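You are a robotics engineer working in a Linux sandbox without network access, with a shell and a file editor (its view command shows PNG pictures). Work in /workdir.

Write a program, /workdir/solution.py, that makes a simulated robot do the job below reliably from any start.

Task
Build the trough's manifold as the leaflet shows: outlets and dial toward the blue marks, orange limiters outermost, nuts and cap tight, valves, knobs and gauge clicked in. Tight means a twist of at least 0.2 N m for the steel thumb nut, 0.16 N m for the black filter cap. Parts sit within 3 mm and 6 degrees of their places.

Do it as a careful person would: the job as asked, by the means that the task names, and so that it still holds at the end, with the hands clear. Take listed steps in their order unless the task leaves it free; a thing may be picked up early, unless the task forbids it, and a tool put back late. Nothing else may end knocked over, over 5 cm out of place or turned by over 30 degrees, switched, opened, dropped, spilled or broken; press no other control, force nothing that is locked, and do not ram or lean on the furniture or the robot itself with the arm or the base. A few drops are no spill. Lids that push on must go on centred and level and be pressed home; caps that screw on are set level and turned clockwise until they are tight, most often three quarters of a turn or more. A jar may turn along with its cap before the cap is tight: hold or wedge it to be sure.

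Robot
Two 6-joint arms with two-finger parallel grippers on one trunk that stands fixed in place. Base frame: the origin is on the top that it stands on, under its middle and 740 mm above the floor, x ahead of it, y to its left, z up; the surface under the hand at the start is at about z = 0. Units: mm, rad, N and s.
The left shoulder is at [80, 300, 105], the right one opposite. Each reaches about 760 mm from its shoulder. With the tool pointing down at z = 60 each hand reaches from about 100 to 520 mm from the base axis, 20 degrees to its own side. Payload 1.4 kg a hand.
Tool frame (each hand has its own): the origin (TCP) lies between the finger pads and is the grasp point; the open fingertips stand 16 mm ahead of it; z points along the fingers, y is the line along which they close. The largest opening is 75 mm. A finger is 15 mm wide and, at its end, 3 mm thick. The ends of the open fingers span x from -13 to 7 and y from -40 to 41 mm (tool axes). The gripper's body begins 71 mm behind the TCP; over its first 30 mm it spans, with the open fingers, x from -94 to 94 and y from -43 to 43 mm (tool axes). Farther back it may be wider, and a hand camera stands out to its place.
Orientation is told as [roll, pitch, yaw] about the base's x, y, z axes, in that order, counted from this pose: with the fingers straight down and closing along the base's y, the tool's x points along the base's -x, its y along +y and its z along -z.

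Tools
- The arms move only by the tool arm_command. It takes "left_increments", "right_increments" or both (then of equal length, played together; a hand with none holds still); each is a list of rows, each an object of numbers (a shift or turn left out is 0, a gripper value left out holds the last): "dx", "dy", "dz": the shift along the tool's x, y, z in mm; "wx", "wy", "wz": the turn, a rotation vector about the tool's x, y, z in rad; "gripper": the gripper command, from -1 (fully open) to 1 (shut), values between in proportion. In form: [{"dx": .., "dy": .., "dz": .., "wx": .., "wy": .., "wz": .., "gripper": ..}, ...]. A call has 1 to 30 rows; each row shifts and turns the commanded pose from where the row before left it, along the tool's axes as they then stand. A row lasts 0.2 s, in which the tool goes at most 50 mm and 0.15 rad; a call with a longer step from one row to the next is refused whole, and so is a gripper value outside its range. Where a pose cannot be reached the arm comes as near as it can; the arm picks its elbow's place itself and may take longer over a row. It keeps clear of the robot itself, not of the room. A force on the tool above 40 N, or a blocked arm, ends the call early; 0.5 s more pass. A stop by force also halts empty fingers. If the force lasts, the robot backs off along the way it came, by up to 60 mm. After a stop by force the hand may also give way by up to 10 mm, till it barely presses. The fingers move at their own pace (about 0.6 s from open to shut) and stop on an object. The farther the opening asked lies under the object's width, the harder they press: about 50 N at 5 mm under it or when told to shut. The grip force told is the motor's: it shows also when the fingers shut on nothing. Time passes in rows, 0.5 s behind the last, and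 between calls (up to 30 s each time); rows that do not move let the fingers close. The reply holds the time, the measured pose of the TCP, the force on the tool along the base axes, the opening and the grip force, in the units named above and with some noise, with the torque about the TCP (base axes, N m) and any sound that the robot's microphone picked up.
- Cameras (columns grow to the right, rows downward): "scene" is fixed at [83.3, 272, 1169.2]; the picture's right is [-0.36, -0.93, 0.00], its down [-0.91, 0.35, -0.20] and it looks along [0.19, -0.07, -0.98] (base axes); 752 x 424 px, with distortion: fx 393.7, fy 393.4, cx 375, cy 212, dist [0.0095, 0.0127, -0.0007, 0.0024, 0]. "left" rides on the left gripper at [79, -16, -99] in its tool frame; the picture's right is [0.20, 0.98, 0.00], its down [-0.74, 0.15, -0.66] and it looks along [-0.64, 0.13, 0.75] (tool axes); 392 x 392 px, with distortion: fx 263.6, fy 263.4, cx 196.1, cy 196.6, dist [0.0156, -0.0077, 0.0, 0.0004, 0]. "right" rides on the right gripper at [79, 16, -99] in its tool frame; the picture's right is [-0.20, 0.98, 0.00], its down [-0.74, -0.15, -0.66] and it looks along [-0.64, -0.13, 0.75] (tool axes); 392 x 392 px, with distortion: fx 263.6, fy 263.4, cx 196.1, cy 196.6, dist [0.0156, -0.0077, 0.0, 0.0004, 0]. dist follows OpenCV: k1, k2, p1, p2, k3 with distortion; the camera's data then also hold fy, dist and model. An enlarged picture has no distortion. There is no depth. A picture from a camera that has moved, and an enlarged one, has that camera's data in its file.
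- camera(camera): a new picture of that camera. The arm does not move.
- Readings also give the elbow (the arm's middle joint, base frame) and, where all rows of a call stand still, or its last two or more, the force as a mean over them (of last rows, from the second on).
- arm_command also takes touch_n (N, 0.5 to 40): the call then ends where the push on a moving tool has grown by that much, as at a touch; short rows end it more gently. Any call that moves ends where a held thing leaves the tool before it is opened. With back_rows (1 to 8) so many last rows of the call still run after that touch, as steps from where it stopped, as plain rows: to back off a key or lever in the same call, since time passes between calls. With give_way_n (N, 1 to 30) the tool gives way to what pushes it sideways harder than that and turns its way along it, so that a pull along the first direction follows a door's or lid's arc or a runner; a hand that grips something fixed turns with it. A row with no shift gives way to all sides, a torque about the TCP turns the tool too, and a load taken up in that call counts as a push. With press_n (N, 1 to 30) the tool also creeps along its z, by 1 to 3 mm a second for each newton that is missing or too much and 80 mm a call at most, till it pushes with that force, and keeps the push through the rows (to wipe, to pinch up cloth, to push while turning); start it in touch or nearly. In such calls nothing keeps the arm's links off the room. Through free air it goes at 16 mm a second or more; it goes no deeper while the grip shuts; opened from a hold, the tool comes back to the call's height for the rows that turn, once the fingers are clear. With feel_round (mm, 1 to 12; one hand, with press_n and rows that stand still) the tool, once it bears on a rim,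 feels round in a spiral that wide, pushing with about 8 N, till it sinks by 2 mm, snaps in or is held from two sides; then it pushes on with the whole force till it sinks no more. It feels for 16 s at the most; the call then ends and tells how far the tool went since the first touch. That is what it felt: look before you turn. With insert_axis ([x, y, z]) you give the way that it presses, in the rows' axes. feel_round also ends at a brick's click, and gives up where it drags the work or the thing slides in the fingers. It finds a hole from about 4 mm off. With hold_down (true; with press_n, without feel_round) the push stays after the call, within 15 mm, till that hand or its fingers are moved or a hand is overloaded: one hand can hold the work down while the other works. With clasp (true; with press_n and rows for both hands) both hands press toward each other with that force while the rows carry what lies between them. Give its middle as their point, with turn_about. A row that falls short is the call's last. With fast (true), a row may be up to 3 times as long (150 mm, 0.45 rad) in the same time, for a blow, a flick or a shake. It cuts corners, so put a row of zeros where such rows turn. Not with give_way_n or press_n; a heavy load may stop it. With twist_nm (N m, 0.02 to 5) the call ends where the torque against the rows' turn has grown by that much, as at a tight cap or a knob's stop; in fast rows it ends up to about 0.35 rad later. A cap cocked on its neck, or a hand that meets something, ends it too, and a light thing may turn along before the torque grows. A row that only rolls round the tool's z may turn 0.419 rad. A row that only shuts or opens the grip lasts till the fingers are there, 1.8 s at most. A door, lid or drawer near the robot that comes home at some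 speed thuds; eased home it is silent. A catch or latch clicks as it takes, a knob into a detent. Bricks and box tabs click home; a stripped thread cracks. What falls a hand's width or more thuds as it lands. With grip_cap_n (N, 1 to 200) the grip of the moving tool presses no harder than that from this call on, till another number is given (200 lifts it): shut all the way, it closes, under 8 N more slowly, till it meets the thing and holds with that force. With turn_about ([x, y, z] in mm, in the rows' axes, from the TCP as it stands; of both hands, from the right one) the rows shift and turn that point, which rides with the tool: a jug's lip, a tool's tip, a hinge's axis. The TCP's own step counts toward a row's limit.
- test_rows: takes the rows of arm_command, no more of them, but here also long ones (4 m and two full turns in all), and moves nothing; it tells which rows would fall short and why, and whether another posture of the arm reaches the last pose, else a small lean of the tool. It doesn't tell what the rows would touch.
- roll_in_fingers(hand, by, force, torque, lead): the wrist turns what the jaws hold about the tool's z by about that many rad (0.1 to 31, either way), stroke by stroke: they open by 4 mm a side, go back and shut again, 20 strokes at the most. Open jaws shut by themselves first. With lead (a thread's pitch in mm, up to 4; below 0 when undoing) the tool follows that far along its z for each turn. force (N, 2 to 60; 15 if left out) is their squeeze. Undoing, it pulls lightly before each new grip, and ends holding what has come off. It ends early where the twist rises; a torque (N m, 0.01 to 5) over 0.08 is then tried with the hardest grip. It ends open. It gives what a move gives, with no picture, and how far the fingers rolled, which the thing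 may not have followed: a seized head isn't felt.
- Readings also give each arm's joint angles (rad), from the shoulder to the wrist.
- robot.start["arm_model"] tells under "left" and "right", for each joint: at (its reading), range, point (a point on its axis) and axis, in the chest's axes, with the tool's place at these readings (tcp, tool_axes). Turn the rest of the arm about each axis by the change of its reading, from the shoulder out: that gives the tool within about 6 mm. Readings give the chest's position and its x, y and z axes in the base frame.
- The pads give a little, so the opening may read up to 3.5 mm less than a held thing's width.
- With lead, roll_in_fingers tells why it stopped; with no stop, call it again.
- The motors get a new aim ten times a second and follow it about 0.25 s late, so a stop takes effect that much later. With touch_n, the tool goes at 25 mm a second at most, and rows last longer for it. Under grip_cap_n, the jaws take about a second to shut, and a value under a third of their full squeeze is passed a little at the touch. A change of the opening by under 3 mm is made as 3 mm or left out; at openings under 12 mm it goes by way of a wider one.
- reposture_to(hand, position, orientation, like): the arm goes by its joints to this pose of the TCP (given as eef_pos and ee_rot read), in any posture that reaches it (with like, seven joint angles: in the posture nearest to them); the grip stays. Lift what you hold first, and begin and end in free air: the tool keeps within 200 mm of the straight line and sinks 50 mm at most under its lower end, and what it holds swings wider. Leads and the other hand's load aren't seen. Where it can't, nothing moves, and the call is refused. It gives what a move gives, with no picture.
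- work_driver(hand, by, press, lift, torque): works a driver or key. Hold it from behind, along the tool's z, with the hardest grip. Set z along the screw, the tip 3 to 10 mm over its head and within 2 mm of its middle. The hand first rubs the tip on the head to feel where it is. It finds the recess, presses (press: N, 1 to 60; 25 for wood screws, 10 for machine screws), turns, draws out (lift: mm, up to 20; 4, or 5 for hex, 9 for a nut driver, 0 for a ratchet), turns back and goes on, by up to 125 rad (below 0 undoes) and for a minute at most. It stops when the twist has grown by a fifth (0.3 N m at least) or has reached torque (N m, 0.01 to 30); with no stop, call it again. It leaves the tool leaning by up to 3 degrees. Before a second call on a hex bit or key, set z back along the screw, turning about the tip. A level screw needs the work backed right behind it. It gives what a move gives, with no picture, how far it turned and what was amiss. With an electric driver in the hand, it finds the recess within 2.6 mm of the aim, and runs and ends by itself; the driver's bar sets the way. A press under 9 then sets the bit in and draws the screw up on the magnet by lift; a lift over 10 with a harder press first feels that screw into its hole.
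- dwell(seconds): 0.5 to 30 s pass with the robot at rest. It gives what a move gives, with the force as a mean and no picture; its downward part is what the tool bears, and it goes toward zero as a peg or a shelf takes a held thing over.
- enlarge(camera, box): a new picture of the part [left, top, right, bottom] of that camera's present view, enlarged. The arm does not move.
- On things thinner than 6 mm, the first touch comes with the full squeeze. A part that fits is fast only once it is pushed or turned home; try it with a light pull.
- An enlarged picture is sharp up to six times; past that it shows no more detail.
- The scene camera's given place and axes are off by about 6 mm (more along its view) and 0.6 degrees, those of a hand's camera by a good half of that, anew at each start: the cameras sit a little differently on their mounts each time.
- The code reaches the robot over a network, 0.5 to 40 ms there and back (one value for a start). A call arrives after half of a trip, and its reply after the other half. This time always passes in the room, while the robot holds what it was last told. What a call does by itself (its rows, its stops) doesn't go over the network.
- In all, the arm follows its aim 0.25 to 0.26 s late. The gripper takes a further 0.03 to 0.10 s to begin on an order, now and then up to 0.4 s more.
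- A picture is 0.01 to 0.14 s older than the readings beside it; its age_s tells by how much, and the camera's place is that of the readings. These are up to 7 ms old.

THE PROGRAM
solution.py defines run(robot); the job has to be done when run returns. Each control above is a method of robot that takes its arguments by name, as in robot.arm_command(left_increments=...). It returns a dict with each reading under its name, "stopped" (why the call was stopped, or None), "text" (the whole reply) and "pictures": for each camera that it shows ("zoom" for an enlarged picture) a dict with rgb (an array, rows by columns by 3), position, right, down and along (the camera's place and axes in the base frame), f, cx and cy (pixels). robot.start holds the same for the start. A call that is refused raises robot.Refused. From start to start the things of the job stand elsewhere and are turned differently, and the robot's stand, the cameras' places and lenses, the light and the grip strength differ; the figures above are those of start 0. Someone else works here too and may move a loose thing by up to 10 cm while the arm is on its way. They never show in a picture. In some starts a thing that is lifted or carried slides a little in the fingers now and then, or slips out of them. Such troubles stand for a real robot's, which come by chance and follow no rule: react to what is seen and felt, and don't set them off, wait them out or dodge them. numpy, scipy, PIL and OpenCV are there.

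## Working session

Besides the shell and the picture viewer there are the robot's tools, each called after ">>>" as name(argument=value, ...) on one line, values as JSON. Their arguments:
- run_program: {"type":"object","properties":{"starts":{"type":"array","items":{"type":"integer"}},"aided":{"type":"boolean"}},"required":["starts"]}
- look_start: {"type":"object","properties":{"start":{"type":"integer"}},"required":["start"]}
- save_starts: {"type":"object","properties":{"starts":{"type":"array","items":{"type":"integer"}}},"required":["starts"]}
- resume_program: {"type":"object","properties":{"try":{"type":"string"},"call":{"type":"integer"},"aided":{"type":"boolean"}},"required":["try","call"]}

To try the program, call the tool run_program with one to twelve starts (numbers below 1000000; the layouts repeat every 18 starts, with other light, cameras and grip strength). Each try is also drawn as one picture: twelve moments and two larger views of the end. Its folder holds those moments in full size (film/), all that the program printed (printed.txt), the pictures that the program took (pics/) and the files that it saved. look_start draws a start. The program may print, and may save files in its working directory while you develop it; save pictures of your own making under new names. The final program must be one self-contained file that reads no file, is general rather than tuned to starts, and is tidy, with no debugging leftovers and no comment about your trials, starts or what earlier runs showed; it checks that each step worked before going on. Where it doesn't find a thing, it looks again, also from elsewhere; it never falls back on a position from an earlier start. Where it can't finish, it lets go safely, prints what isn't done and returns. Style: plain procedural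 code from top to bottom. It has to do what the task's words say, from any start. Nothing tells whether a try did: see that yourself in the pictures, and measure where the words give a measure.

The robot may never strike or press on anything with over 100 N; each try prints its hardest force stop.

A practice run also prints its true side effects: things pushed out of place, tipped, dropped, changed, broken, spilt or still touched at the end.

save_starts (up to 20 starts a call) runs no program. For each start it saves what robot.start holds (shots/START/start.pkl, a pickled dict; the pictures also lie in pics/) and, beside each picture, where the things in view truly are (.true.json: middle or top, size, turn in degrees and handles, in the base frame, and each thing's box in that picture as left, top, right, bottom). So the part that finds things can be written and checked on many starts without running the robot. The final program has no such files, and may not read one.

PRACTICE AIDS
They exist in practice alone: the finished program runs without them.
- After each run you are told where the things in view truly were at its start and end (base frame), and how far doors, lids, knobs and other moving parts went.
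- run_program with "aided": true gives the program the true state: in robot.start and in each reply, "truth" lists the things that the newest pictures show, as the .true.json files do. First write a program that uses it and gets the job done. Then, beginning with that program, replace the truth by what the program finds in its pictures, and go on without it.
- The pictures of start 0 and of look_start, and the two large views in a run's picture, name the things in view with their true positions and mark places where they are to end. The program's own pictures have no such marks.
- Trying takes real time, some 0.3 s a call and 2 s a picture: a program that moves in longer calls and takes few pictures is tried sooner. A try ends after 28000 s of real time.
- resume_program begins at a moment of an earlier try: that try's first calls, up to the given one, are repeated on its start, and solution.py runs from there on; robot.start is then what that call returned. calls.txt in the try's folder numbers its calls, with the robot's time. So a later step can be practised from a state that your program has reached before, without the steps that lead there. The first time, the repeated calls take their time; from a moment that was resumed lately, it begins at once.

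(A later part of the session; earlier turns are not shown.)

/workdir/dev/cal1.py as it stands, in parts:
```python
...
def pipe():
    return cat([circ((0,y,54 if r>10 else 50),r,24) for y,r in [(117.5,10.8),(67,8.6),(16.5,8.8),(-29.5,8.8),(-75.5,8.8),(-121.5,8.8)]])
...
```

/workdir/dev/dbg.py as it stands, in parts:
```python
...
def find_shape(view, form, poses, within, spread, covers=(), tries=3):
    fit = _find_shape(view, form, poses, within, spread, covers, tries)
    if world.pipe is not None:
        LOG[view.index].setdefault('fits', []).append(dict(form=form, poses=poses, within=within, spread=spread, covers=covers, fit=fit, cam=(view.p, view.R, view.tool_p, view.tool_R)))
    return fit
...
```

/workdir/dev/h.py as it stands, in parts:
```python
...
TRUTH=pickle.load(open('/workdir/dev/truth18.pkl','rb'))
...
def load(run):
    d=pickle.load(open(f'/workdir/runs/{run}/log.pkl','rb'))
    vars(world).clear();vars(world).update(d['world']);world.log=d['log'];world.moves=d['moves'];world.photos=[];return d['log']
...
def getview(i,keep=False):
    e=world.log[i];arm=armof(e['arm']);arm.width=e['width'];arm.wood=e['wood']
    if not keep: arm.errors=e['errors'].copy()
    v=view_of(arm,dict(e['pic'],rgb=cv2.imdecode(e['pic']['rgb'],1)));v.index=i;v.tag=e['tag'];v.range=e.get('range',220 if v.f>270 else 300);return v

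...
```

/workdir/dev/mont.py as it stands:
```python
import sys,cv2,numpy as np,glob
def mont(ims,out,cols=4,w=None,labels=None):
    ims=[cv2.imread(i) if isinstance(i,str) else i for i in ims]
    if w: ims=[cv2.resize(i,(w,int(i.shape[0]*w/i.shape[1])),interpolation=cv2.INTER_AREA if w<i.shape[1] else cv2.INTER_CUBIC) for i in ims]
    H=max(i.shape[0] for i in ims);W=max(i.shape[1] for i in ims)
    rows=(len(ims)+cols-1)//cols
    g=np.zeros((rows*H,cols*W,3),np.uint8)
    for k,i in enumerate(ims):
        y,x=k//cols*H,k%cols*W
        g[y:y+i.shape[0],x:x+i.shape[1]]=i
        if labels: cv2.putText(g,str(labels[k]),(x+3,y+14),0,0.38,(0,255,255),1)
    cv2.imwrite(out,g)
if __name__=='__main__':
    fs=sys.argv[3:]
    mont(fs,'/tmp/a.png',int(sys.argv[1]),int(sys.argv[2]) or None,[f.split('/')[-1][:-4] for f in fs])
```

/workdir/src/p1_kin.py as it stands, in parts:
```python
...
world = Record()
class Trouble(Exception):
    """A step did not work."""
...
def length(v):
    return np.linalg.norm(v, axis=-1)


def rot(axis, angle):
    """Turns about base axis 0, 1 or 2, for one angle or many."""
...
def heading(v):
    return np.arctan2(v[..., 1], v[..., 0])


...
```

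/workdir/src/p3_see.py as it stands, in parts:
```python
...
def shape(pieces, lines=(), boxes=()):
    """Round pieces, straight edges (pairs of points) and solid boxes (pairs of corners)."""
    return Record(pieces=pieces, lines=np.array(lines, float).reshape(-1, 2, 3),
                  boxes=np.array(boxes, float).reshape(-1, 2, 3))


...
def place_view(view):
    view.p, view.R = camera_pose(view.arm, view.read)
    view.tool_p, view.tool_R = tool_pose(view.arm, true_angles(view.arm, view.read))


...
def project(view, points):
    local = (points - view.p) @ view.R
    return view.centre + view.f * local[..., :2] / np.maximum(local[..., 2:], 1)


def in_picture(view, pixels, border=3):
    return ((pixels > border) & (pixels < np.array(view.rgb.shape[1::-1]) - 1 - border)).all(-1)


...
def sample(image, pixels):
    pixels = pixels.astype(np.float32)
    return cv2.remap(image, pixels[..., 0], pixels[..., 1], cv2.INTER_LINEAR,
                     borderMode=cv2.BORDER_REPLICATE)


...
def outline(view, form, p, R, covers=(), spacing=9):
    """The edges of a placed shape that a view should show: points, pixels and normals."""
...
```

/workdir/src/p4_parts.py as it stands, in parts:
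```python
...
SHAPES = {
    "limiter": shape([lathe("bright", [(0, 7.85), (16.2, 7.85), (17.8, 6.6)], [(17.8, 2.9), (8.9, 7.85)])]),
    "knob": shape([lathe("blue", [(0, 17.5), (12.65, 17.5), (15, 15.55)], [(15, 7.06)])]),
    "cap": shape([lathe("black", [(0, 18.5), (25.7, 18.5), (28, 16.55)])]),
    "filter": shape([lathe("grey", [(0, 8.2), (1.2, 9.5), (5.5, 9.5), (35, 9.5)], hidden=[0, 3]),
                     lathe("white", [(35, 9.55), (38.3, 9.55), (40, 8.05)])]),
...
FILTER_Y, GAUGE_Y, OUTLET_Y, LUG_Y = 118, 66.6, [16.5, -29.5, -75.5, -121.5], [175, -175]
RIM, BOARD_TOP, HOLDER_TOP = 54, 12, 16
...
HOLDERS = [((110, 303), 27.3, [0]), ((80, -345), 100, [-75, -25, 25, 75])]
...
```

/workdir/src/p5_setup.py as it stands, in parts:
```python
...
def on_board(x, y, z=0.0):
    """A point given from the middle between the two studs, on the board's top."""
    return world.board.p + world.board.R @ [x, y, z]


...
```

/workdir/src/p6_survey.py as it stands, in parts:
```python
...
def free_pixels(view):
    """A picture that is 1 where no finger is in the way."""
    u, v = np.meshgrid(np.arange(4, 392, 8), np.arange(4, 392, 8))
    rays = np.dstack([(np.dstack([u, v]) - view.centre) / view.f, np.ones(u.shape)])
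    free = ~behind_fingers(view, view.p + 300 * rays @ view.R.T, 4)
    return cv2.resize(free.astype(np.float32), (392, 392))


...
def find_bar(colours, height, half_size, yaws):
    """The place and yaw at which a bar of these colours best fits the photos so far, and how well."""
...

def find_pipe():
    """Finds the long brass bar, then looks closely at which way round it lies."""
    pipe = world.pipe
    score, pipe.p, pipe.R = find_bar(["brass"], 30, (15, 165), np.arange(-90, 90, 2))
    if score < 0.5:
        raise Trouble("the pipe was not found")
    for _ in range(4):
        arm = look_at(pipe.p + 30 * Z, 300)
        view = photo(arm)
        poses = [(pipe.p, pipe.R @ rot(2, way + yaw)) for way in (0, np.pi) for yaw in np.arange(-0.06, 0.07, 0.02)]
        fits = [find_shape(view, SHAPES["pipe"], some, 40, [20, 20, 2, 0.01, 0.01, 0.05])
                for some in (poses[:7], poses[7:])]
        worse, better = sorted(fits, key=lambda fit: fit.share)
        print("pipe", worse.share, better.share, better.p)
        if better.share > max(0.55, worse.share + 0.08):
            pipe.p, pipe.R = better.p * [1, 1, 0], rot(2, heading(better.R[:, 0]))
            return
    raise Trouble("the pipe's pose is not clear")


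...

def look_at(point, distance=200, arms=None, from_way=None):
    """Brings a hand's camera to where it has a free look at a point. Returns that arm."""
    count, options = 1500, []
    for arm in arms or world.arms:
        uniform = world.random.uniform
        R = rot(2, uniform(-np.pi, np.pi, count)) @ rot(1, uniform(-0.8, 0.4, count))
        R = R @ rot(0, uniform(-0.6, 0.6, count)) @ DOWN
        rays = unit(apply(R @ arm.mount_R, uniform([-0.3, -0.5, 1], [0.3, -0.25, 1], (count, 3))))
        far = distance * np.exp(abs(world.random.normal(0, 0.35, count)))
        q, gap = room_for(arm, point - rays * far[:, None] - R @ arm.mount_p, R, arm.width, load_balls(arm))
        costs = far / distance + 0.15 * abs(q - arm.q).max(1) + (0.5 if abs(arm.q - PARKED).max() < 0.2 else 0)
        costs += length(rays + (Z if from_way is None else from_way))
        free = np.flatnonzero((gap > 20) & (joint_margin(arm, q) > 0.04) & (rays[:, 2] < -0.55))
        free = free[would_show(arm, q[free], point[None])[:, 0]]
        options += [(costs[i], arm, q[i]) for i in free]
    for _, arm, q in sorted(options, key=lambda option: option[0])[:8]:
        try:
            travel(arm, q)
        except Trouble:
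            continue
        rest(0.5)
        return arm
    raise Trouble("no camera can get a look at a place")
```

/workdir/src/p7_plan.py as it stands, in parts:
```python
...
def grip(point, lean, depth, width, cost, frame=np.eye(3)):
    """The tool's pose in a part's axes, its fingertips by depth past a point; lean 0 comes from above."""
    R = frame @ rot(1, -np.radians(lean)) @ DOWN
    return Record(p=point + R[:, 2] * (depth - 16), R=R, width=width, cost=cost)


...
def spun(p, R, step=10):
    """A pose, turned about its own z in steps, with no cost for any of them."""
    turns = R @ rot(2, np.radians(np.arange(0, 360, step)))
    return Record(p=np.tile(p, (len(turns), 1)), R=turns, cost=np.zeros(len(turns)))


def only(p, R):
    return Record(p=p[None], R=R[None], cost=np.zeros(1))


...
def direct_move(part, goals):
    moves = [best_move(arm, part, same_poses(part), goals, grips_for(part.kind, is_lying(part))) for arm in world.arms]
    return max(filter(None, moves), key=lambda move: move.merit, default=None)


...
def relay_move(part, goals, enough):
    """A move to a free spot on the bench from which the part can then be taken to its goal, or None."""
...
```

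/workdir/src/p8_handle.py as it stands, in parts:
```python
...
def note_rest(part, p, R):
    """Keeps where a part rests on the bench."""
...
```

>>> run_program(starts=[0,5,7,10,11,17])

```text
start 0: the program ran to its end; ended at 182 s after 224 calls; force stops 0; side effects: none; picture: runs/015_start0/film.png
truly, at the start (base frame, mm): brass manifold pipe middle [487.0, 276.0, 27.0], turned -89.0 degrees; mesh filter middle [218.0, 644.0, 20.0], turned 132.0 degrees; orange flow limiter middle [511.0, 34.0, 9.0], turned 4.0 degrees; green flow limiter middle [199.0, 125.0, 9.0], turned 92.0 degrees; green flow limiter middle [152.0, -199.0, 9.0], turned -82.0 degrees; orange flow limiter middle [233.0, -52.0, 9.0], turned 38.0 degrees; steel thumb nut middle [320.0, 562.0, 11.0], turned 80.0 degrees; steel thumb nut middle [222.0, 587.0, 11.0], turned 164.0 degrees; black filter cap middle [311.0, 714.0, 14.0], turned 152.0 degrees; white valve head middle [409.0, 210.0, 12.0], turned -177.0 degrees; blue valve knob middle [250.0, -158.0, 8.0], turned -70.0 degrees; white valve head middle [162.0, -280.0, 12.0], turned -141.0 degrees; blue valve knob middle [596.0, -27.0, 8.0], turned -4.0 degrees; white valve head middle [211.0, 183.0, 12.0], turned -10.0 degrees; blue valve knob middle [563.0, -135.0, 8.0], turned -134.0 degrees; white valve head middle [285.0, -9.0, 12.0], turned 51.0 degrees
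truly, at the end (base frame, mm): brass manifold pipe middle [487.0, 276.0, 27.0], turned -89.0 degrees; mesh filter middle [218.0, 644.0, 20.0], turned 132.0 degrees; orange flow limiter middle [511.0, 34.0, 9.0], turned 4.0 degrees; green flow limiter middle [199.0, 125.0, 9.0], turned 92.0 degrees; green flow limiter middle [152.0, -199.0, 9.0], turned -82.0 degrees; orange flow limiter middle [233.0, -52.0, 9.0], turned 38.0 degrees; steel thumb nut middle [320.0, 562.0, 11.0], turned 80.0 degrees; steel thumb nut middle [222.0, 587.0, 11.0], turned 164.0 degrees; black filter cap middle [311.0, 714.0, 14.0], turned 152.0 degrees; white valve head middle [409.0, 210.0, 12.0], turned -177.0 degrees; blue valve knob middle [250.0, -158.0, 8.0], turned -70.0 degrees; white valve head middle [162.0, -280.0, 12.0], turned -141.0 degrees; blue valve knob middle [596.0, -27.0, 8.0], turned -4.0 degrees; white valve head middle [211.0, 183.0, 12.0], turned -10.0 degrees; blue valve knob middle [563.0, -135.0, 8.0], turned -134.0 degrees; white valve head middle [285.0, -9.0, 12.0], turned 51.0 degrees
pipe 0.3557058580344572 0.5659677539622024 [487.3 225.6  -1.3]
board 8 8 [331.2 258.2  13.9] 0.8479771600321129
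18 parts 64 sightings
CHECKPOINT survey call 224 t 182.1

start 5: the program ran to its end; ended at 191 s after 252 calls; force stops 0; side effects: none; picture: runs/015_start5/film.png
truly, at the start (base frame, mm): brass manifold pipe middle [460.0, 314.0, 27.0], turned 83.0 degrees; mesh filter middle [480.0, 620.0, 20.0], turned 171.0 degrees; orange flow limiter middle [598.0, -35.0, 9.0], turned -139.0 degrees; green flow limiter middle [108.0, -60.0, 9.0], turned -30.0 degrees; green flow limiter middle [593.0, -97.0, 9.0], turned -48.0 degrees; orange flow limiter middle [474.0, -198.0, 9.0], turned -108.0 degrees; steel thumb nut middle [344.0, 729.0, 11.0], turned 62.0 degrees; white valve head middle [148.0, 117.0, 12.0], turned -66.0 degrees; blue valve knob middle [266.0, -139.0, 8.0], turned 139.0 degrees; white valve head middle [230.0, -29.0, 12.0], turned 180.0 degrees; blue valve knob middle [75.0, 119.0, 8.0], turned -161.0 degrees; white valve head middle [379.0, -171.0, 15.0], turned -168.0 degrees; blue valve knob middle [468.0, 42.0, 8.0], turned 26.0 degrees; white valve head middle [481.0, -70.0, 12.0], turned -115.0 degrees; blue valve knob middle [315.0, -41.0, 8.0], turned 144.0 degrees; pressure gauge middle [226.0, 560.0, 11.0], turned 180.0 degrees
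truly, at the end (base frame, mm): brass manifold pipe middle [460.0, 314.0, 27.0], turned 83.0 degrees; mesh filter middle [480.0, 620.0, 20.0], turned 171.0 degrees; orange flow limiter middle [598.0, -35.0, 9.0], turned -139.0 degrees; green flow limiter middle [108.0, -60.0, 9.0], turned -30.0 degrees; green flow limiter middle [593.0, -97.0, 9.0], turned -48.0 degrees; orange flow limiter middle [474.0, -198.0, 9.0], turned -108.0 degrees; steel thumb nut middle [232.0, 472.0, 11.0], turned 146.0 degrees; black filter cap middle [309.0, 584.0, 14.0], turned -6.0 degrees; white valve head middle [148.0, 117.0, 12.0], turned -66.0 degrees; white valve head middle [230.0, -29.0, 12.0], turned 180.0 degrees; blue valve knob middle [75.0, 119.0, 8.0], turned -161.0 degrees; white valve head middle [481.0, -70.0, 12.0], turned -115.0 degrees; blue valve knob middle [315.0, -41.0, 8.0], turned 144.0 degrees; pressure gauge middle [226.0, 560.0, 11.0], turned 180.0 degrees; manifold leaflet middle [637.0, 271.0, 133.0], turned -91.0 degrees; manifold board middle [327.0, 260.0, 18.0], turned -90.0 degrees
pipe 0.37675225447458766 0.5680526322845307 [454.4 314.7  -0.6]
board 9 9 [330.7 259.7  12.2] 0.841178648087183
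18 parts 78 sightings
CHECKPOINT survey call 252 t 190.7

start 7: the program ran to its end; ended at 193 s after 244 calls; force stops 0; side effects: none; picture: runs/015_start7/film.png
truly, at the start (base frame, mm): brass manifold pipe middle [435.0, 29.0, 27.0], turned -88.0 degrees; mesh filter middle [543.0, 263.0, 20.0], turned 164.0 degrees; orange flow limiter middle [59.0, -168.0, 9.0], turned -17.0 degrees; green flow limiter middle [290.0, -355.0, 9.0], turned -67.0 degrees; green flow limiter middle [121.0, -70.0, 9.0], turned -21.0 degrees; steel thumb nut middle [423.0, 389.0, 11.0], turned -159.0 degrees; steel thumb nut middle [364.0, 124.0, 11.0], turned 18.0 degrees; black filter cap middle [240.0, 440.0, 14.0], turned 142.0 degrees; white valve head middle [491.0, -397.0, 12.0], turned -8.0 degrees; blue valve knob middle [583.0, -253.0, 8.0], turned -168.0 degrees; white valve head middle [424.0, -199.0, 12.0], turned -14.0 degrees; blue valve knob middle [427.0, -380.0, 8.0], turned 130.0 degrees; white valve head middle [476.0, -269.0, 12.0], turned 71.0 degrees; blue valve knob middle [219.0, -397.0, 8.0], turned -111.0 degrees; white valve head middle [131.0, -197.0, 12.0], turned -39.0 degrees; blue valve knob middle [183.0, -7.0, 8.0], turned 17.0 degrees
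truly, at the end (base frame, mm): brass manifold pipe middle [435.0, 29.0, 27.0], turned -88.0 degrees; mesh filter middle [543.0, 263.0, 20.0], turned 164.0 degrees; orange flow limiter middle [59.0, -168.0, 9.0], turned -17.0 degrees; green flow limiter middle [290.0, -355.0, 9.0], turned -67.0 degrees; green flow limiter middle [121.0, -70.0, 9.0], turned -21.0 degrees; orange flow limiter middle [239.0, -233.0, 9.0], turned -78.0 degrees; steel thumb nut middle [423.0, 389.0, 11.0], turned -159.0 degrees; steel thumb nut middle [364.0, 124.0, 11.0], turned 18.0 degrees; black filter cap middle [240.0, 440.0, 14.0], turned 142.0 degrees; white valve head middle [491.0, -397.0, 12.0], turned -8.0 degrees; blue valve knob middle [583.0, -253.0, 8.0], turned -168.0 degrees; white valve head middle [424.0, -199.0, 12.0], turned -14.0 degrees; blue valve knob middle [427.0, -380.0, 8.0], turned 130.0 degrees; white valve head middle [476.0, -269.0, 12.0], turned 71.0 degrees; blue valve knob middle [219.0, -397.0, 8.0], turned -111.0 degrees; white valve head middle [131.0, -197.0, 12.0], turned -39.0 degrees
pipe 0.42844634541899546 0.5418345380948234 [435.2  23.    0.8]
pipe 0.3543348086456213 0.5947591029836866 [435.5  21.4  -1.5]
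board 10 10 [282.1   8.5  11.9] 0.7315310676043171
18 parts 83 sightings
CHECKPOINT survey call 244 t 192.7

start 10: the program ran to its end; ended at 199 s after 252 calls; force stops 0; side effects: none; picture: runs/015_start10/film.png
truly, at the start (base frame, mm): brass manifold pipe middle [460.0, 447.0, 27.0], turned -100.0 degrees; green flow limiter middle [260.0, -113.0, 9.0], turned 82.0 degrees; green flow limiter middle [310.0, 93.0, 9.0], turned 165.0 degrees; orange flow limiter middle [77.0, 0.0, 9.0], turned 121.0 degrees; steel thumb nut middle [397.0, 716.0, 11.0], turned -162.0 degrees; white valve head middle [203.0, -39.0, 12.0], turned -91.0 degrees; blue valve knob middle [318.0, -28.0, 8.0], turned 155.0 degrees; white valve head middle [254.0, 29.0, 12.0], turned -164.0 degrees; blue valve knob middle [220.0, 236.0, 8.0], turned -30.0 degrees; blue valve knob middle [154.0, 141.0, 8.0], turned -170.0 degrees; white valve head middle [491.0, 191.0, 12.0], turned -52.0 degrees; blue valve knob middle [348.0, -98.0, 8.0], turned 0.0 degrees; pressure gauge middle [182.0, 380.0, 11.0], turned 145.0 degrees; white dryer cover middle [415.0, -265.0, 56.0], turned -90.0 degrees; manifold board middle [327.0, 360.0, 18.0], turned -90.0 degrees; air nozzle middle [255.0, -310.0, 21.0], turned -90.0 degrees
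truly, at the end (base frame, mm): brass manifold pipe middle [460.0, 447.0, 27.0], turned -100.0 degrees; mesh filter middle [186.0, 522.0, 20.0], turned 32.0 degrees; orange flow limiter middle [551.0, -1.0, 9.0], turned 171.0 degrees; green flow limiter middle [260.0, -113.0, 9.0], turned 82.0 degrees; orange flow limiter middle [77.0, 0.0, 9.0], turned 121.0 degrees; steel thumb nut middle [397.0, 716.0, 11.0], turned -162.0 degrees; blue valve knob middle [318.0, -28.0, 8.0], turned 155.0 degrees; white valve head middle [491.0, 191.0, 12.0], turned -52.0 degrees; blue valve knob middle [348.0, -98.0, 8.0], turned 0.0 degrees; pressure gauge middle [182.0, 380.0, 11.0], turned 145.0 degrees; air nozzle middle [255.0, -310.0, 21.0], turned -90.0 degrees; manifold board middle [327.0, 360.0, 18.0], turned -90.0 degrees; white dryer cover middle [415.0, -265.0, 56.0], turned -90.0 degrees; manifold leaflet middle [643.0, 324.0, 133.0], turned -91.0 degrees; teal button cap middle [385.0, -435.0, 10.0], turned -90.0 degrees; brown heater middle [505.0, -425.0, 39.0], turned -90.0 degrees
pipe 0.36803916764873057 0.511318706038085 [454.4 399.6  -0.9]
pipe 0.3651284886611254 0.5276818670878323 [454.2 399.8  -0.7]
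pipe 0.29474588052445655 0.5658313779393681 [462.  445.8   0.1]
board 7 7 [336.7 357.2  11.9] 0.860218792809757
18 parts 89 sightings
CHECKPOINT survey call 252 t 198.6

start 11: the program ran to its end; ended at 178 s after 236 calls; force stops 0; side effects: none; picture: runs/015_start11/film.png
truly, at the start (base frame, mm): brass manifold pipe middle [453.0, -134.0, 27.0], turned -97.0 degrees; mesh filter middle [72.0, 30.0, 20.0], turned -13.0 degrees; green flow limiter middle [551.0, -407.0, 9.0], turned -79.0 degrees; green flow limiter middle [202.0, -395.0, 9.0], turned 7.0 degrees; orange flow limiter middle [200.0, -430.0, 9.0], turned 60.0 degrees; steel thumb nut middle [312.0, 171.0, 11.0], turned 76.0 degrees; black filter cap middle [376.0, 244.0, 14.0], turned 130.0 degrees; white valve head middle [268.0, -383.0, 12.0], turned -150.0 degrees; blue valve knob middle [494.0, -369.0, 8.0], turned -163.0 degrees; white valve head middle [265.0, -450.0, 12.0], turned 80.0 degrees; blue valve knob middle [238.0, -568.0, 8.0], turned -52.0 degrees; blue valve knob middle [324.0, -602.0, 8.0], turned 180.0 degrees; white valve head middle [544.0, -466.0, 12.0], turned -42.0 degrees; blue valve knob middle [526.0, -537.0, 8.0], turned 112.0 degrees; pressure gauge middle [478.0, 240.0, 11.0], turned 5.0 degrees; air nozzle middle [255.0, -810.0, 21.0], turned -90.0 degrees
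truly, at the end (base frame, mm): brass manifold pipe middle [453.0, -134.0, 27.0], turned -97.0 degrees; mesh filter middle [72.0, 30.0, 20.0], turned -13.0 degrees; orange flow limiter middle [235.0, -130.0, 9.0], turned -55.0 degrees; green flow limiter middle [551.0, -407.0, 9.0], turned -79.0 degrees; green flow limiter middle [202.0, -395.0, 9.0], turned 7.0 degrees; orange flow limiter middle [200.0, -430.0, 9.0], turned 60.0 degrees; steel thumb nut middle [540.0, 88.0, 11.0], turned -58.0 degrees; steel thumb nut middle [312.0, 171.0, 11.0], turned 76.0 degrees; black filter cap middle [376.0, 244.0, 14.0], turned 130.0 degrees; white valve head middle [268.0, -383.0, 12.0], turned -150.0 degrees; blue valve knob middle [494.0, -369.0, 8.0], turned -163.0 degrees; white valve head middle [265.0, -450.0, 12.0], turned 80.0 degrees; blue valve knob middle [238.0, -568.0, 8.0], turned -52.0 degrees; white valve head middle [154.0, -184.0, 12.0], turned 72.0 degrees; blue valve knob middle [324.0, -602.0, 8.0], turned 180.0 degrees; white valve head middle [544.0, -466.0, 12.0], turned -42.0 degrees
pipe 0.34874956612277813 0.638340351017536 [ 447.2 -141.5    0.1]
board 9 9 [ 326.5 -144.6   13.1] 0.8194024007612934
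18 parts 89 sightings
CHECKPOINT survey call 236 t 178.3

start 17: the program crashed; ended at 206 s after 264 calls; force stops 0; side effects: none; picture: runs/015_start17/film.png
truly, at the start (base frame, mm): brass manifold pipe middle [481.0, -16.0, 27.0], turned -91.0 degrees; mesh filter middle [337.0, 307.0, 20.0], turned -67.0 degrees; orange flow limiter middle [134.0, -254.0, 9.0], turned 131.0 degrees; green flow limiter middle [410.0, -187.0, 9.0], turned -164.0 degrees; green flow limiter middle [559.0, -268.0, 9.0], turned -54.0 degrees; orange flow limiter middle [546.0, -386.0, 9.0], turned 75.0 degrees; steel thumb nut middle [443.0, 219.0, 11.0], turned 157.0 degrees; steel thumb nut middle [288.0, 299.0, 11.0], turned -98.0 degrees; black filter cap middle [190.0, 170.0, 14.0], turned 4.0 degrees; white valve head middle [216.0, -197.0, 12.0], turned 3.0 degrees; blue valve knob middle [518.0, -497.0, 8.0], turned -63.0 degrees; white valve head middle [624.0, -349.0, 12.0], turned -168.0 degrees; blue valve knob middle [154.0, -455.0, 8.0], turned -81.0 degrees; white valve head middle [478.0, -346.0, 12.0], turned -103.0 degrees; blue valve knob middle [296.0, -310.0, 8.0], turned -40.0 degrees; white valve head middle [623.0, -424.0, 12.0], turned 159.0 degrees
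truly, at the end (base frame, mm): brass manifold pipe middle [481.0, -16.0, 27.0], turned -91.0 degrees; mesh filter middle [337.0, 307.0, 20.0], turned -67.0 degrees; orange flow limiter middle [134.0, -254.0, 9.0], turned 131.0 degrees; green flow limiter middle [410.0, -187.0, 9.0], turned -164.0 degrees; green flow limiter middle [559.0, -268.0, 9.0], turned -54.0 degrees; orange flow limiter middle [546.0, -386.0, 9.0], turned 75.0 degrees; steel thumb nut middle [443.0, 219.0, 11.0], turned 157.0 degrees; steel thumb nut middle [288.0, 299.0, 11.0], turned -98.0 degrees; black filter cap middle [190.0, 170.0, 14.0], turned 4.0 degrees; white valve head middle [216.0, -197.0, 12.0], turned 3.0 degrees; white valve head middle [624.0, -349.0, 12.0], turned -168.0 degrees; blue valve knob middle [154.0, -455.0, 8.0], turned -81.0 degrees; white valve head middle [478.0, -346.0, 12.0], turned -103.0 degrees; blue valve knob middle [296.0, -310.0, 8.0], turned -40.0 degrees; white valve head middle [623.0, -424.0, 12.0], turned 159.0 degrees; blue valve knob middle [465.0, -249.0, 8.0], turned 155.0 degrees
pipe 0.3540069827523356 0.5124240718184868 [491.5 -11.3   0.3]
pipe 0.36419362831886987 0.5347571670714066 [492.2  -9.7  -1.8]
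pipe 0.3524202402860745 0.5117678053419021 [491.9 -10.8  -0.8]
pipe 0.3790106631687803 0.512505873689585 [491.3 -10.6  -0.2]
Traceback (most recent call last):
  File "solution.py", line 1647, in run
    survey()
    ~~~~~~^^
  File "solution.py", line 1222, in survey
    find_pipe()
    ~~~~~~~~~^^
  File "solution.py", line 1243, in find_pipe
    raise Trouble("the pipe's pose is not clear")
<run_path>.Trouble: the pipe's pose is not clear
```

```bash
cd /workdir && python3 - <<'E'
s=open('src/p6_survey.py').read()
a=s.index('def find_pipe():');b=s.index('def look_at(')
s=s[:a]+'''def photos_of(form, p, R, count):
    """The photos that show most of a placed shape."""
    for view in world.photos:
        place_view(view)
        view.range = length(p - view.p)
    return sorted(world.photos, key=lambda view: -len(outline(view, form, p, R)[0]) / view.range)[:count]


def fit_in_photos(views, form, p, R):
    """A flat-lying shape's pose that suits all these photos, and the share of its outline that they show."""
    spread = [6, 6, 2, 0.005, 0.005, 0.03]
    fits = [find_shape(view, form, [(p, R)], 9, spread) for view in views]
    weights = np.array([fit.count * fit.share ** 2 + 1e-6 for fit in fits])
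    middle = np.average([fit.p for fit in fits], 0, weights)
    yaw = heading(np.average([fit.R[:, 0] for fit in fits], 0, weights))
    share = sum(fit.count for fit in fits) / sum(fit.count / (fit.share + 1e-6) + 5 for fit in fits)
    return Record(p=np.r_[middle[:2], p[2]], R=rot(2, yaw), share=share)


def find_pipe():
    """Finds the long brass bar, then which way round it lies and which socket is which."""
    score, p, R = find_bar(["brass"], 30, (15, 165), np.arange(-90, 90, 2))
    if score < 0.5:
        raise Trouble("the pipe was not found")
    form, fits = SHAPES["pipe"], []
    views = photos_of(form, p, R, 5)
    for way in (0, np.pi):
        poses = [(p, R @ rot(2, way + yaw)) for yaw in np.arange(-0.08, 0.09, 0.02)]
        first = max((find_shape(view, form, poses, 30, [20, 20, 2, 0.005, 0.005, 0.05]) for view in views[:2]),
                    key=lambda fit: fit.share)
        fits += [fit_in_photos(views, form, (first.p + shift * first.R[:, 1]) * [1, 1, 0], first.R)
                 for shift in (-46, 0, 46)]
    best = max(fits, key=lambda fit: fit.share)
    print("pipe", [round(float(fit.share), 2) for fit in fits], best.p)
    world.pipe.p, world.pipe.R = best.p, best.R


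def measure_board():
    board, form = world.board, SHAPES["board"]
    fit = fit_in_photos(photos_of(form, board.p, board.R, 6), form, board.p, board.R)
    board.p, board.R = fit.p, fit.R


'''+s[b:]
open('src/p6_survey.py','w').write(s)
E
cat > /tmp/a.py <<'E'
exec(open('/workdir/dev/h.py').read())
for s in (0,5,7,10,11,17):
    log=load(f'015_start{s}');E=[a.errors.copy() for a in world.arms];W=[a.wood for a in world.arms];wd=[a.width for a in world.arms]
    world.photos=[getview(i,True) for i,e in enumerate(log) if e['pic'].get('dist') is not None][:26]
    for a,w,x in zip(world.arms,W,wd): a.wood=w;a.width=x
    t0=time.time();find_pipe();measure_board();print(s,world.board.p,heading(world.board.R[:,0]).round(3),heading(world.pipe.R[:,0]).round(3),[t['centre'] for t in TRUTH[s] if 'pipe' in t['name']],time.time()-t0)
    d={k:v for k,v in vars(world).items() if k not in('photos','log','moves')}
    pickle.dump(d,open(f'/tmp/w{s}.pkl','wb'))
E
OMP_NUM_THREADS=1 python3 /tmp/a.py
```

```text
pipe [0.41, 0.52, 0.42, 0.31, 0.32, 0.34] [486.48 272.33   0.  ]
0 [332.92 258.28  12.  ] -0.009 0.019 [[487.0, 276.0, 27.0]] 7.936703681945801
pipe [0.27, 0.28, 0.27, 0.34, 0.47, 0.34] [453.68 314.72  -0.  ]
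5 [331.41 259.13  12.  ] -0.003 3.016 [[460.0, 314.0, 27.0]] 9.381511926651001
pipe [0.39, 0.5, 0.38, 0.31, 0.33, 0.36] [433.03  25.65   0.  ]
7 [281.69   8.16  12.  ] -0.012 0.036 [[435.0, 29.0, 27.0]] 9.660172939300537
pipe [0.35, 0.51, 0.4, 0.28, 0.33, 0.3] [462.56 444.2   -0.  ]
10 [336.66 356.65  12.  ] -0.0 -0.177 [[460.0, 447.0, 27.0]] 8.62531065940857
pipe [0.44, 0.57, 0.43, 0.34, 0.33, 0.35] [ 446.1  -139.53   -0.  ]
11 [ 325.96 -144.85   12.  ] -0.009 -0.127 [[453.0, -134.0, 27.0]] 8.963016510009766
pipe [0.33, 0.51, 0.38, 0.28, 0.28, 0.31] [492.17  -9.97   0.  ]
17 [344.95 -34.68  12.  ] 0.005 -0.013 [[481.0, -16.0, 27.0]] 8.715672969818115
```

```bash
cd /workdir && cat > /tmp/plan.py <<'E'
exec(open('/workdir/dev/h.py').read())
def desc(m):
    R=m.start[1]@m.grip.R;R2=m.goal[1]@m.grip.R
    return f"{m.arm.name[0]}{m.merit:.1f}/{np.degrees(np.arccos(-R[2,2])):.0f}>{np.degrees(np.arccos(-R2[2,2])):.0f}"
def do(part,goals,out):
    t0=time.time();txt=part.kind[:3]+':'
    for k in range(3):
        m=direct_move(part,goals)
        if not m or m.merit<1.6:
            r=relay_move(part,goals,2.0)
            if r and (not m or r.merit>m.merit+0.3):
                txt+=desc(r)+'+';note_rest(part,*r.goal);continue
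        break
    if m: txt+=desc(m);part.p,part.R=m.goal
    else: txt+='NONE'+str(part.p.round());part.p,part.R=goals.p[0],goals.R[0]
    part.placed=True;out.append(txt+(f'[{time.time()-t0:.0f}s]' if time.time()-t0>2 else ''))
def nxt(kind,colour=None): return [p for p in world.parts if p.kind==kind and not p.placed and colour in(None,p.colour)][0]
for s in map(int,sys.argv[1:]):
    vars(world).update(pickle.load(open(f'/tmp/w{s}.pkl','rb')));out=[];B=world.board
    do(world.pipe,only(B.p,B.R),out)
    for y in LUG_Y: do(nxt('nut'),spun(on_board(0,y,10),B.R),out)
    do(nxt('filter'),spun(on_board(0,FILTER_Y,30),B.R),out);do(nxt('cap'),spun(on_board(0,FILTER_Y,43),B.R),out)
    for y,c in zip(OUTLET_Y,'orange green green orange'.split()): p=nxt('limiter',c);do(p,spun(on_board(0,y,47.5),B.R),out);p.p=on_board(0,y,26)
    for y in OUTLET_Y: do(nxt('valve'),spun(on_board(0,y,46),B.R),out)
    for y in OUTLET_Y: do(nxt('knob'),spun(on_board(0,y,72),B.R),out)
    hs=[spun(on_board(x,y+h,HOLDER_TOP-9-BOARD_TOP),B.R) for (x,y),_,holes in HOLDERS for h in holes]
    g=nxt('gauge');do(g,Record(**{k:np.concatenate([getattr(h,k) for h in hs]) for k in('p','R','cost')}),out);print(g.p)
    do(g,only(on_board(0,GAUGE_Y,45),B.R@rot(2,np.pi)),out)
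    print(s,' '.join(out))
E
(OMP_NUM_THREADS=1 timeout 550 python3 /tmp/plan.py 0 5 7 & OMP_NUM_THREADS=1 timeout 550 python3 /tmp/plan.py 10 11 17; wait)
```

```text
[446.67 659.65   7.  ]
10 pip:l2.6/12>12 nut:l3.0/28>28+l3.0/17>60 nut:NONE[279. 897.   8.][29s] fil:l2.4/0>0 cap:l2.6/0>0 lim:l1.5/12>12[3s] lim:l2.5/0>0 lim:l2.6/0>0 lim:r0.9/36>36+l2.5/0>0[2s] val:l2.1/30>60 val:l2.7/45>45 val:l2.7/21>70 val:l3.0/40>50 kno:l2.3/0>0 kno:l1.8/12>12 kno:l2.3/0>0 kno:l2.3/0>0 gau:l2.5/16>81 gau:NONE[447. 660.   7.][10s]
[438.6  157.18   7.  ]
11 pip:r2.8/0>0 nut:l3.0/22>55 nut:l2.4/37>37+r2.5/17>60[2s] fil:l1.2/36>36[4s] cap:l2.1/0>0 lim:r2.8/0>0 lim:NONE[ 538. -414.    0.][2s] lim:r2.8/0>0 lim:r2.8/0>0 val:l3.0/30>30+r3.0/45>45 val:r3.0/19>70 val:r3.0/44>45 val:r3.0/5>5+r3.0/25>65 kno:r2.5/0>0 kno:r2.5/0>0 kno:r2.5/0>0 kno:r1.9/12>12 gau:l2.2/31>63 gau:NONE[439. 157.   7.][10s]
[445.76 560.24   7.  ]
0 pip:l2.7/12>12 nut:l3.0/32>45 nut:l3.0/18>60 fil:l2.6/0>0 cap:l2.2/12>12 lim:l2.7/0>0 lim:l2.7/0>0 lim:r2.7/0>0+l2.7/0>0 lim:l1.8/12>12 val:l2.6/14>75 val:l2.4/39>50 val:l3.0/0>0+l3.0/25>65 val:NONE[ 137. -298.   12.][44s] kno:l1.6/24>24 kno:l2.1/12>12 kno:NONE[590. -36.   0.][2s] kno:r1.8/24>24+l2.4/0>0[3s] gau:l2.6/32>63 gau:l2.0/0>0
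[442.34 561.8    7.  ]
5 pip:l3.0/0>0 nut:l2.2/23>55 nut:l3.0/32>45 fil:l1.5/12>12[2s] cap:l2.8/0>0 lim:r2.5/0>0+l2.7/0>0 lim:l2.7/0>0 lim:r1.1/24>24+l2.7/0>0[2s] lim:NONE[592. -37.   0.][2s] val:r2.3/38>10+l2.7/45>45 val:l2.1/19>75 val:l1.9/20>70 val:r3.0/15>75 kno:l2.4/0>0 kno:l2.4/0>0 kno:l2.3/0>0 kno:l2.4/0>0 gau:l2.9/16>81 gau:NONE[442. 562.   7.][10s]
[395.18 309.87   7.  ]
7 pip:l2.1/12>12 nut:l2.9/22>55 nut:l2.9/4>3+l2.9/17>60 fil:l0.8/36>36[2s] cap:l2.6/0>0 lim:r2.4/0>0 lim:r2.6/0>0 lim:r2.7/0>0 lim:r2.2/0>0 val:r3.0/40>50 val:r2.2/14>75 val:r3.0/30>60 val:r2.7/24>65 kno:r2.1/0>0 kno:r2.3/0>0 kno:r2.4/0>0 kno:r1.3/36>36[2s] gau:l2.0/31>60 gau:l2.0/0>0Traceback (most recent call last):
  File "/tmp/plan.py", line 20, in <module>
    do(world.pipe,only(B.p,B.R),out)
    ~~^^^^^^^^^^^^^^^^^^^^^^^^^^^^^^
  File "/tmp/plan.py", line 10, in do
    r=relay_move(part,goals,2.0)
  File "/workdir/src/p7_plan.py", line 125, in relay_move
    for p, R in resting_poses(part.kind, spot)[:24:2]:
                ~~~~~~~~~~~~~^^^^^^^^^^^^^^^^^
  File "/workdir/src/p6_survey.py", line 111, in resting_poses
    for tilt, height in RESTING[kind][:None if any_way else 3 if kind == "valve" else 1]:
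                        ~~~~~~~^^^^^^
KeyError: 'pipe'
```

```bash
cd /workdir && python3 - <<'E'
import glob,json
for s in range(18):
    seen={}
    for f in glob.glob(f'shots/{s}/pics/*.true.json'):
        d=json.load(open(f));d=d if isinstance(d,list) else d.get('things',d)
        for t in d:
            if any(k in t['name'] for k in('leaflet','board','dryer cover')): seen[t['name']]=(t.get('centre'),t.get('size'),t.get('yaw'),t.get('tilt'))
    print(s,seen)
E
grep -h -o "manifold leaflet middle[^;]*" -r runs/*/ 2>/dev/null | sort | uniq -c | head
```

```text
0 {}
1 {}
2 {}
3 {}
4 {}
5 {}
6 {}
7 {}
8 {}
9 {}
10 {'white dryer cover': ([415.0, -265.0, 56.0], [195.0, 175.0, 112.0], -90.0, 0), 'manifold board': ([327.0, 360.0, 18.0], [400.0, 105.0, 36.0], -90.0, 0)}
11 {}
12 {}
13 {}
14 {'white dryer cover': ([415.0, -265.0, 56.0], [195.0, 175.0, 112.0], -90.0, 0), 'manifold board': ([327.0, 360.0, 18.0], [400.0, 105.0, 36.0], -90.0, 0)}
15 {}
16 {}
17 {}
```

```bash
cd /workdir && cat > /tmp/a.py <<'E'
exec(open('/workdir/dev/h.py').read())
ims=[]
for s in (0,5,7,10,11,17):
    log=load(f'015_start{s}');B=pickle.load(open(f'/tmp/w{s}.pkl','rb'))['board']
    V=[getview(i,True) for i,e in enumerate(log) if e['pic'].get('dist') is not None][:26]
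    x,y=np.meshgrid(np.arange(460,100,-1.5),np.arange(390,-390,-1.5),indexing='ij');P=B.p*[1,1,0]+np.dstack([x,y,0*x])@B.R.T
    acc=np.zeros(P.shape);w=np.zeros(x.shape)+1e-12
    for v in V:
        px=project(v,P);ok=in_picture(v,px)&((P-v.p)@v.R[:,2]>50)&(sample(free_pixels(v),px)>.9)
        ww=ok*(300/length(P-v.p))**12;acc+=sample(v.rgb,px)*ww[...,None];w+=ww
    im=(acc/w[...,None])[:,:,::-1].astype(np.uint8).copy()
    f=lambda x,y:(int((390-y)/1.5),int((460-x)/1.5))
    for yy in(-300,-200,0,200,300): cv2.line(im,f(190,yy),f(230,yy),(0,0,255),1)
    cv2.line(im,f(212,-225),f(212,225),(0,0,255),1);ims.append(im)
mont(ims,'/tmp/a.png',3,None,[0,5,7,10,11,17])
E
OMP_NUM_THREADS=1 python3 /tmp/a.py
```

```text
(no output)
```

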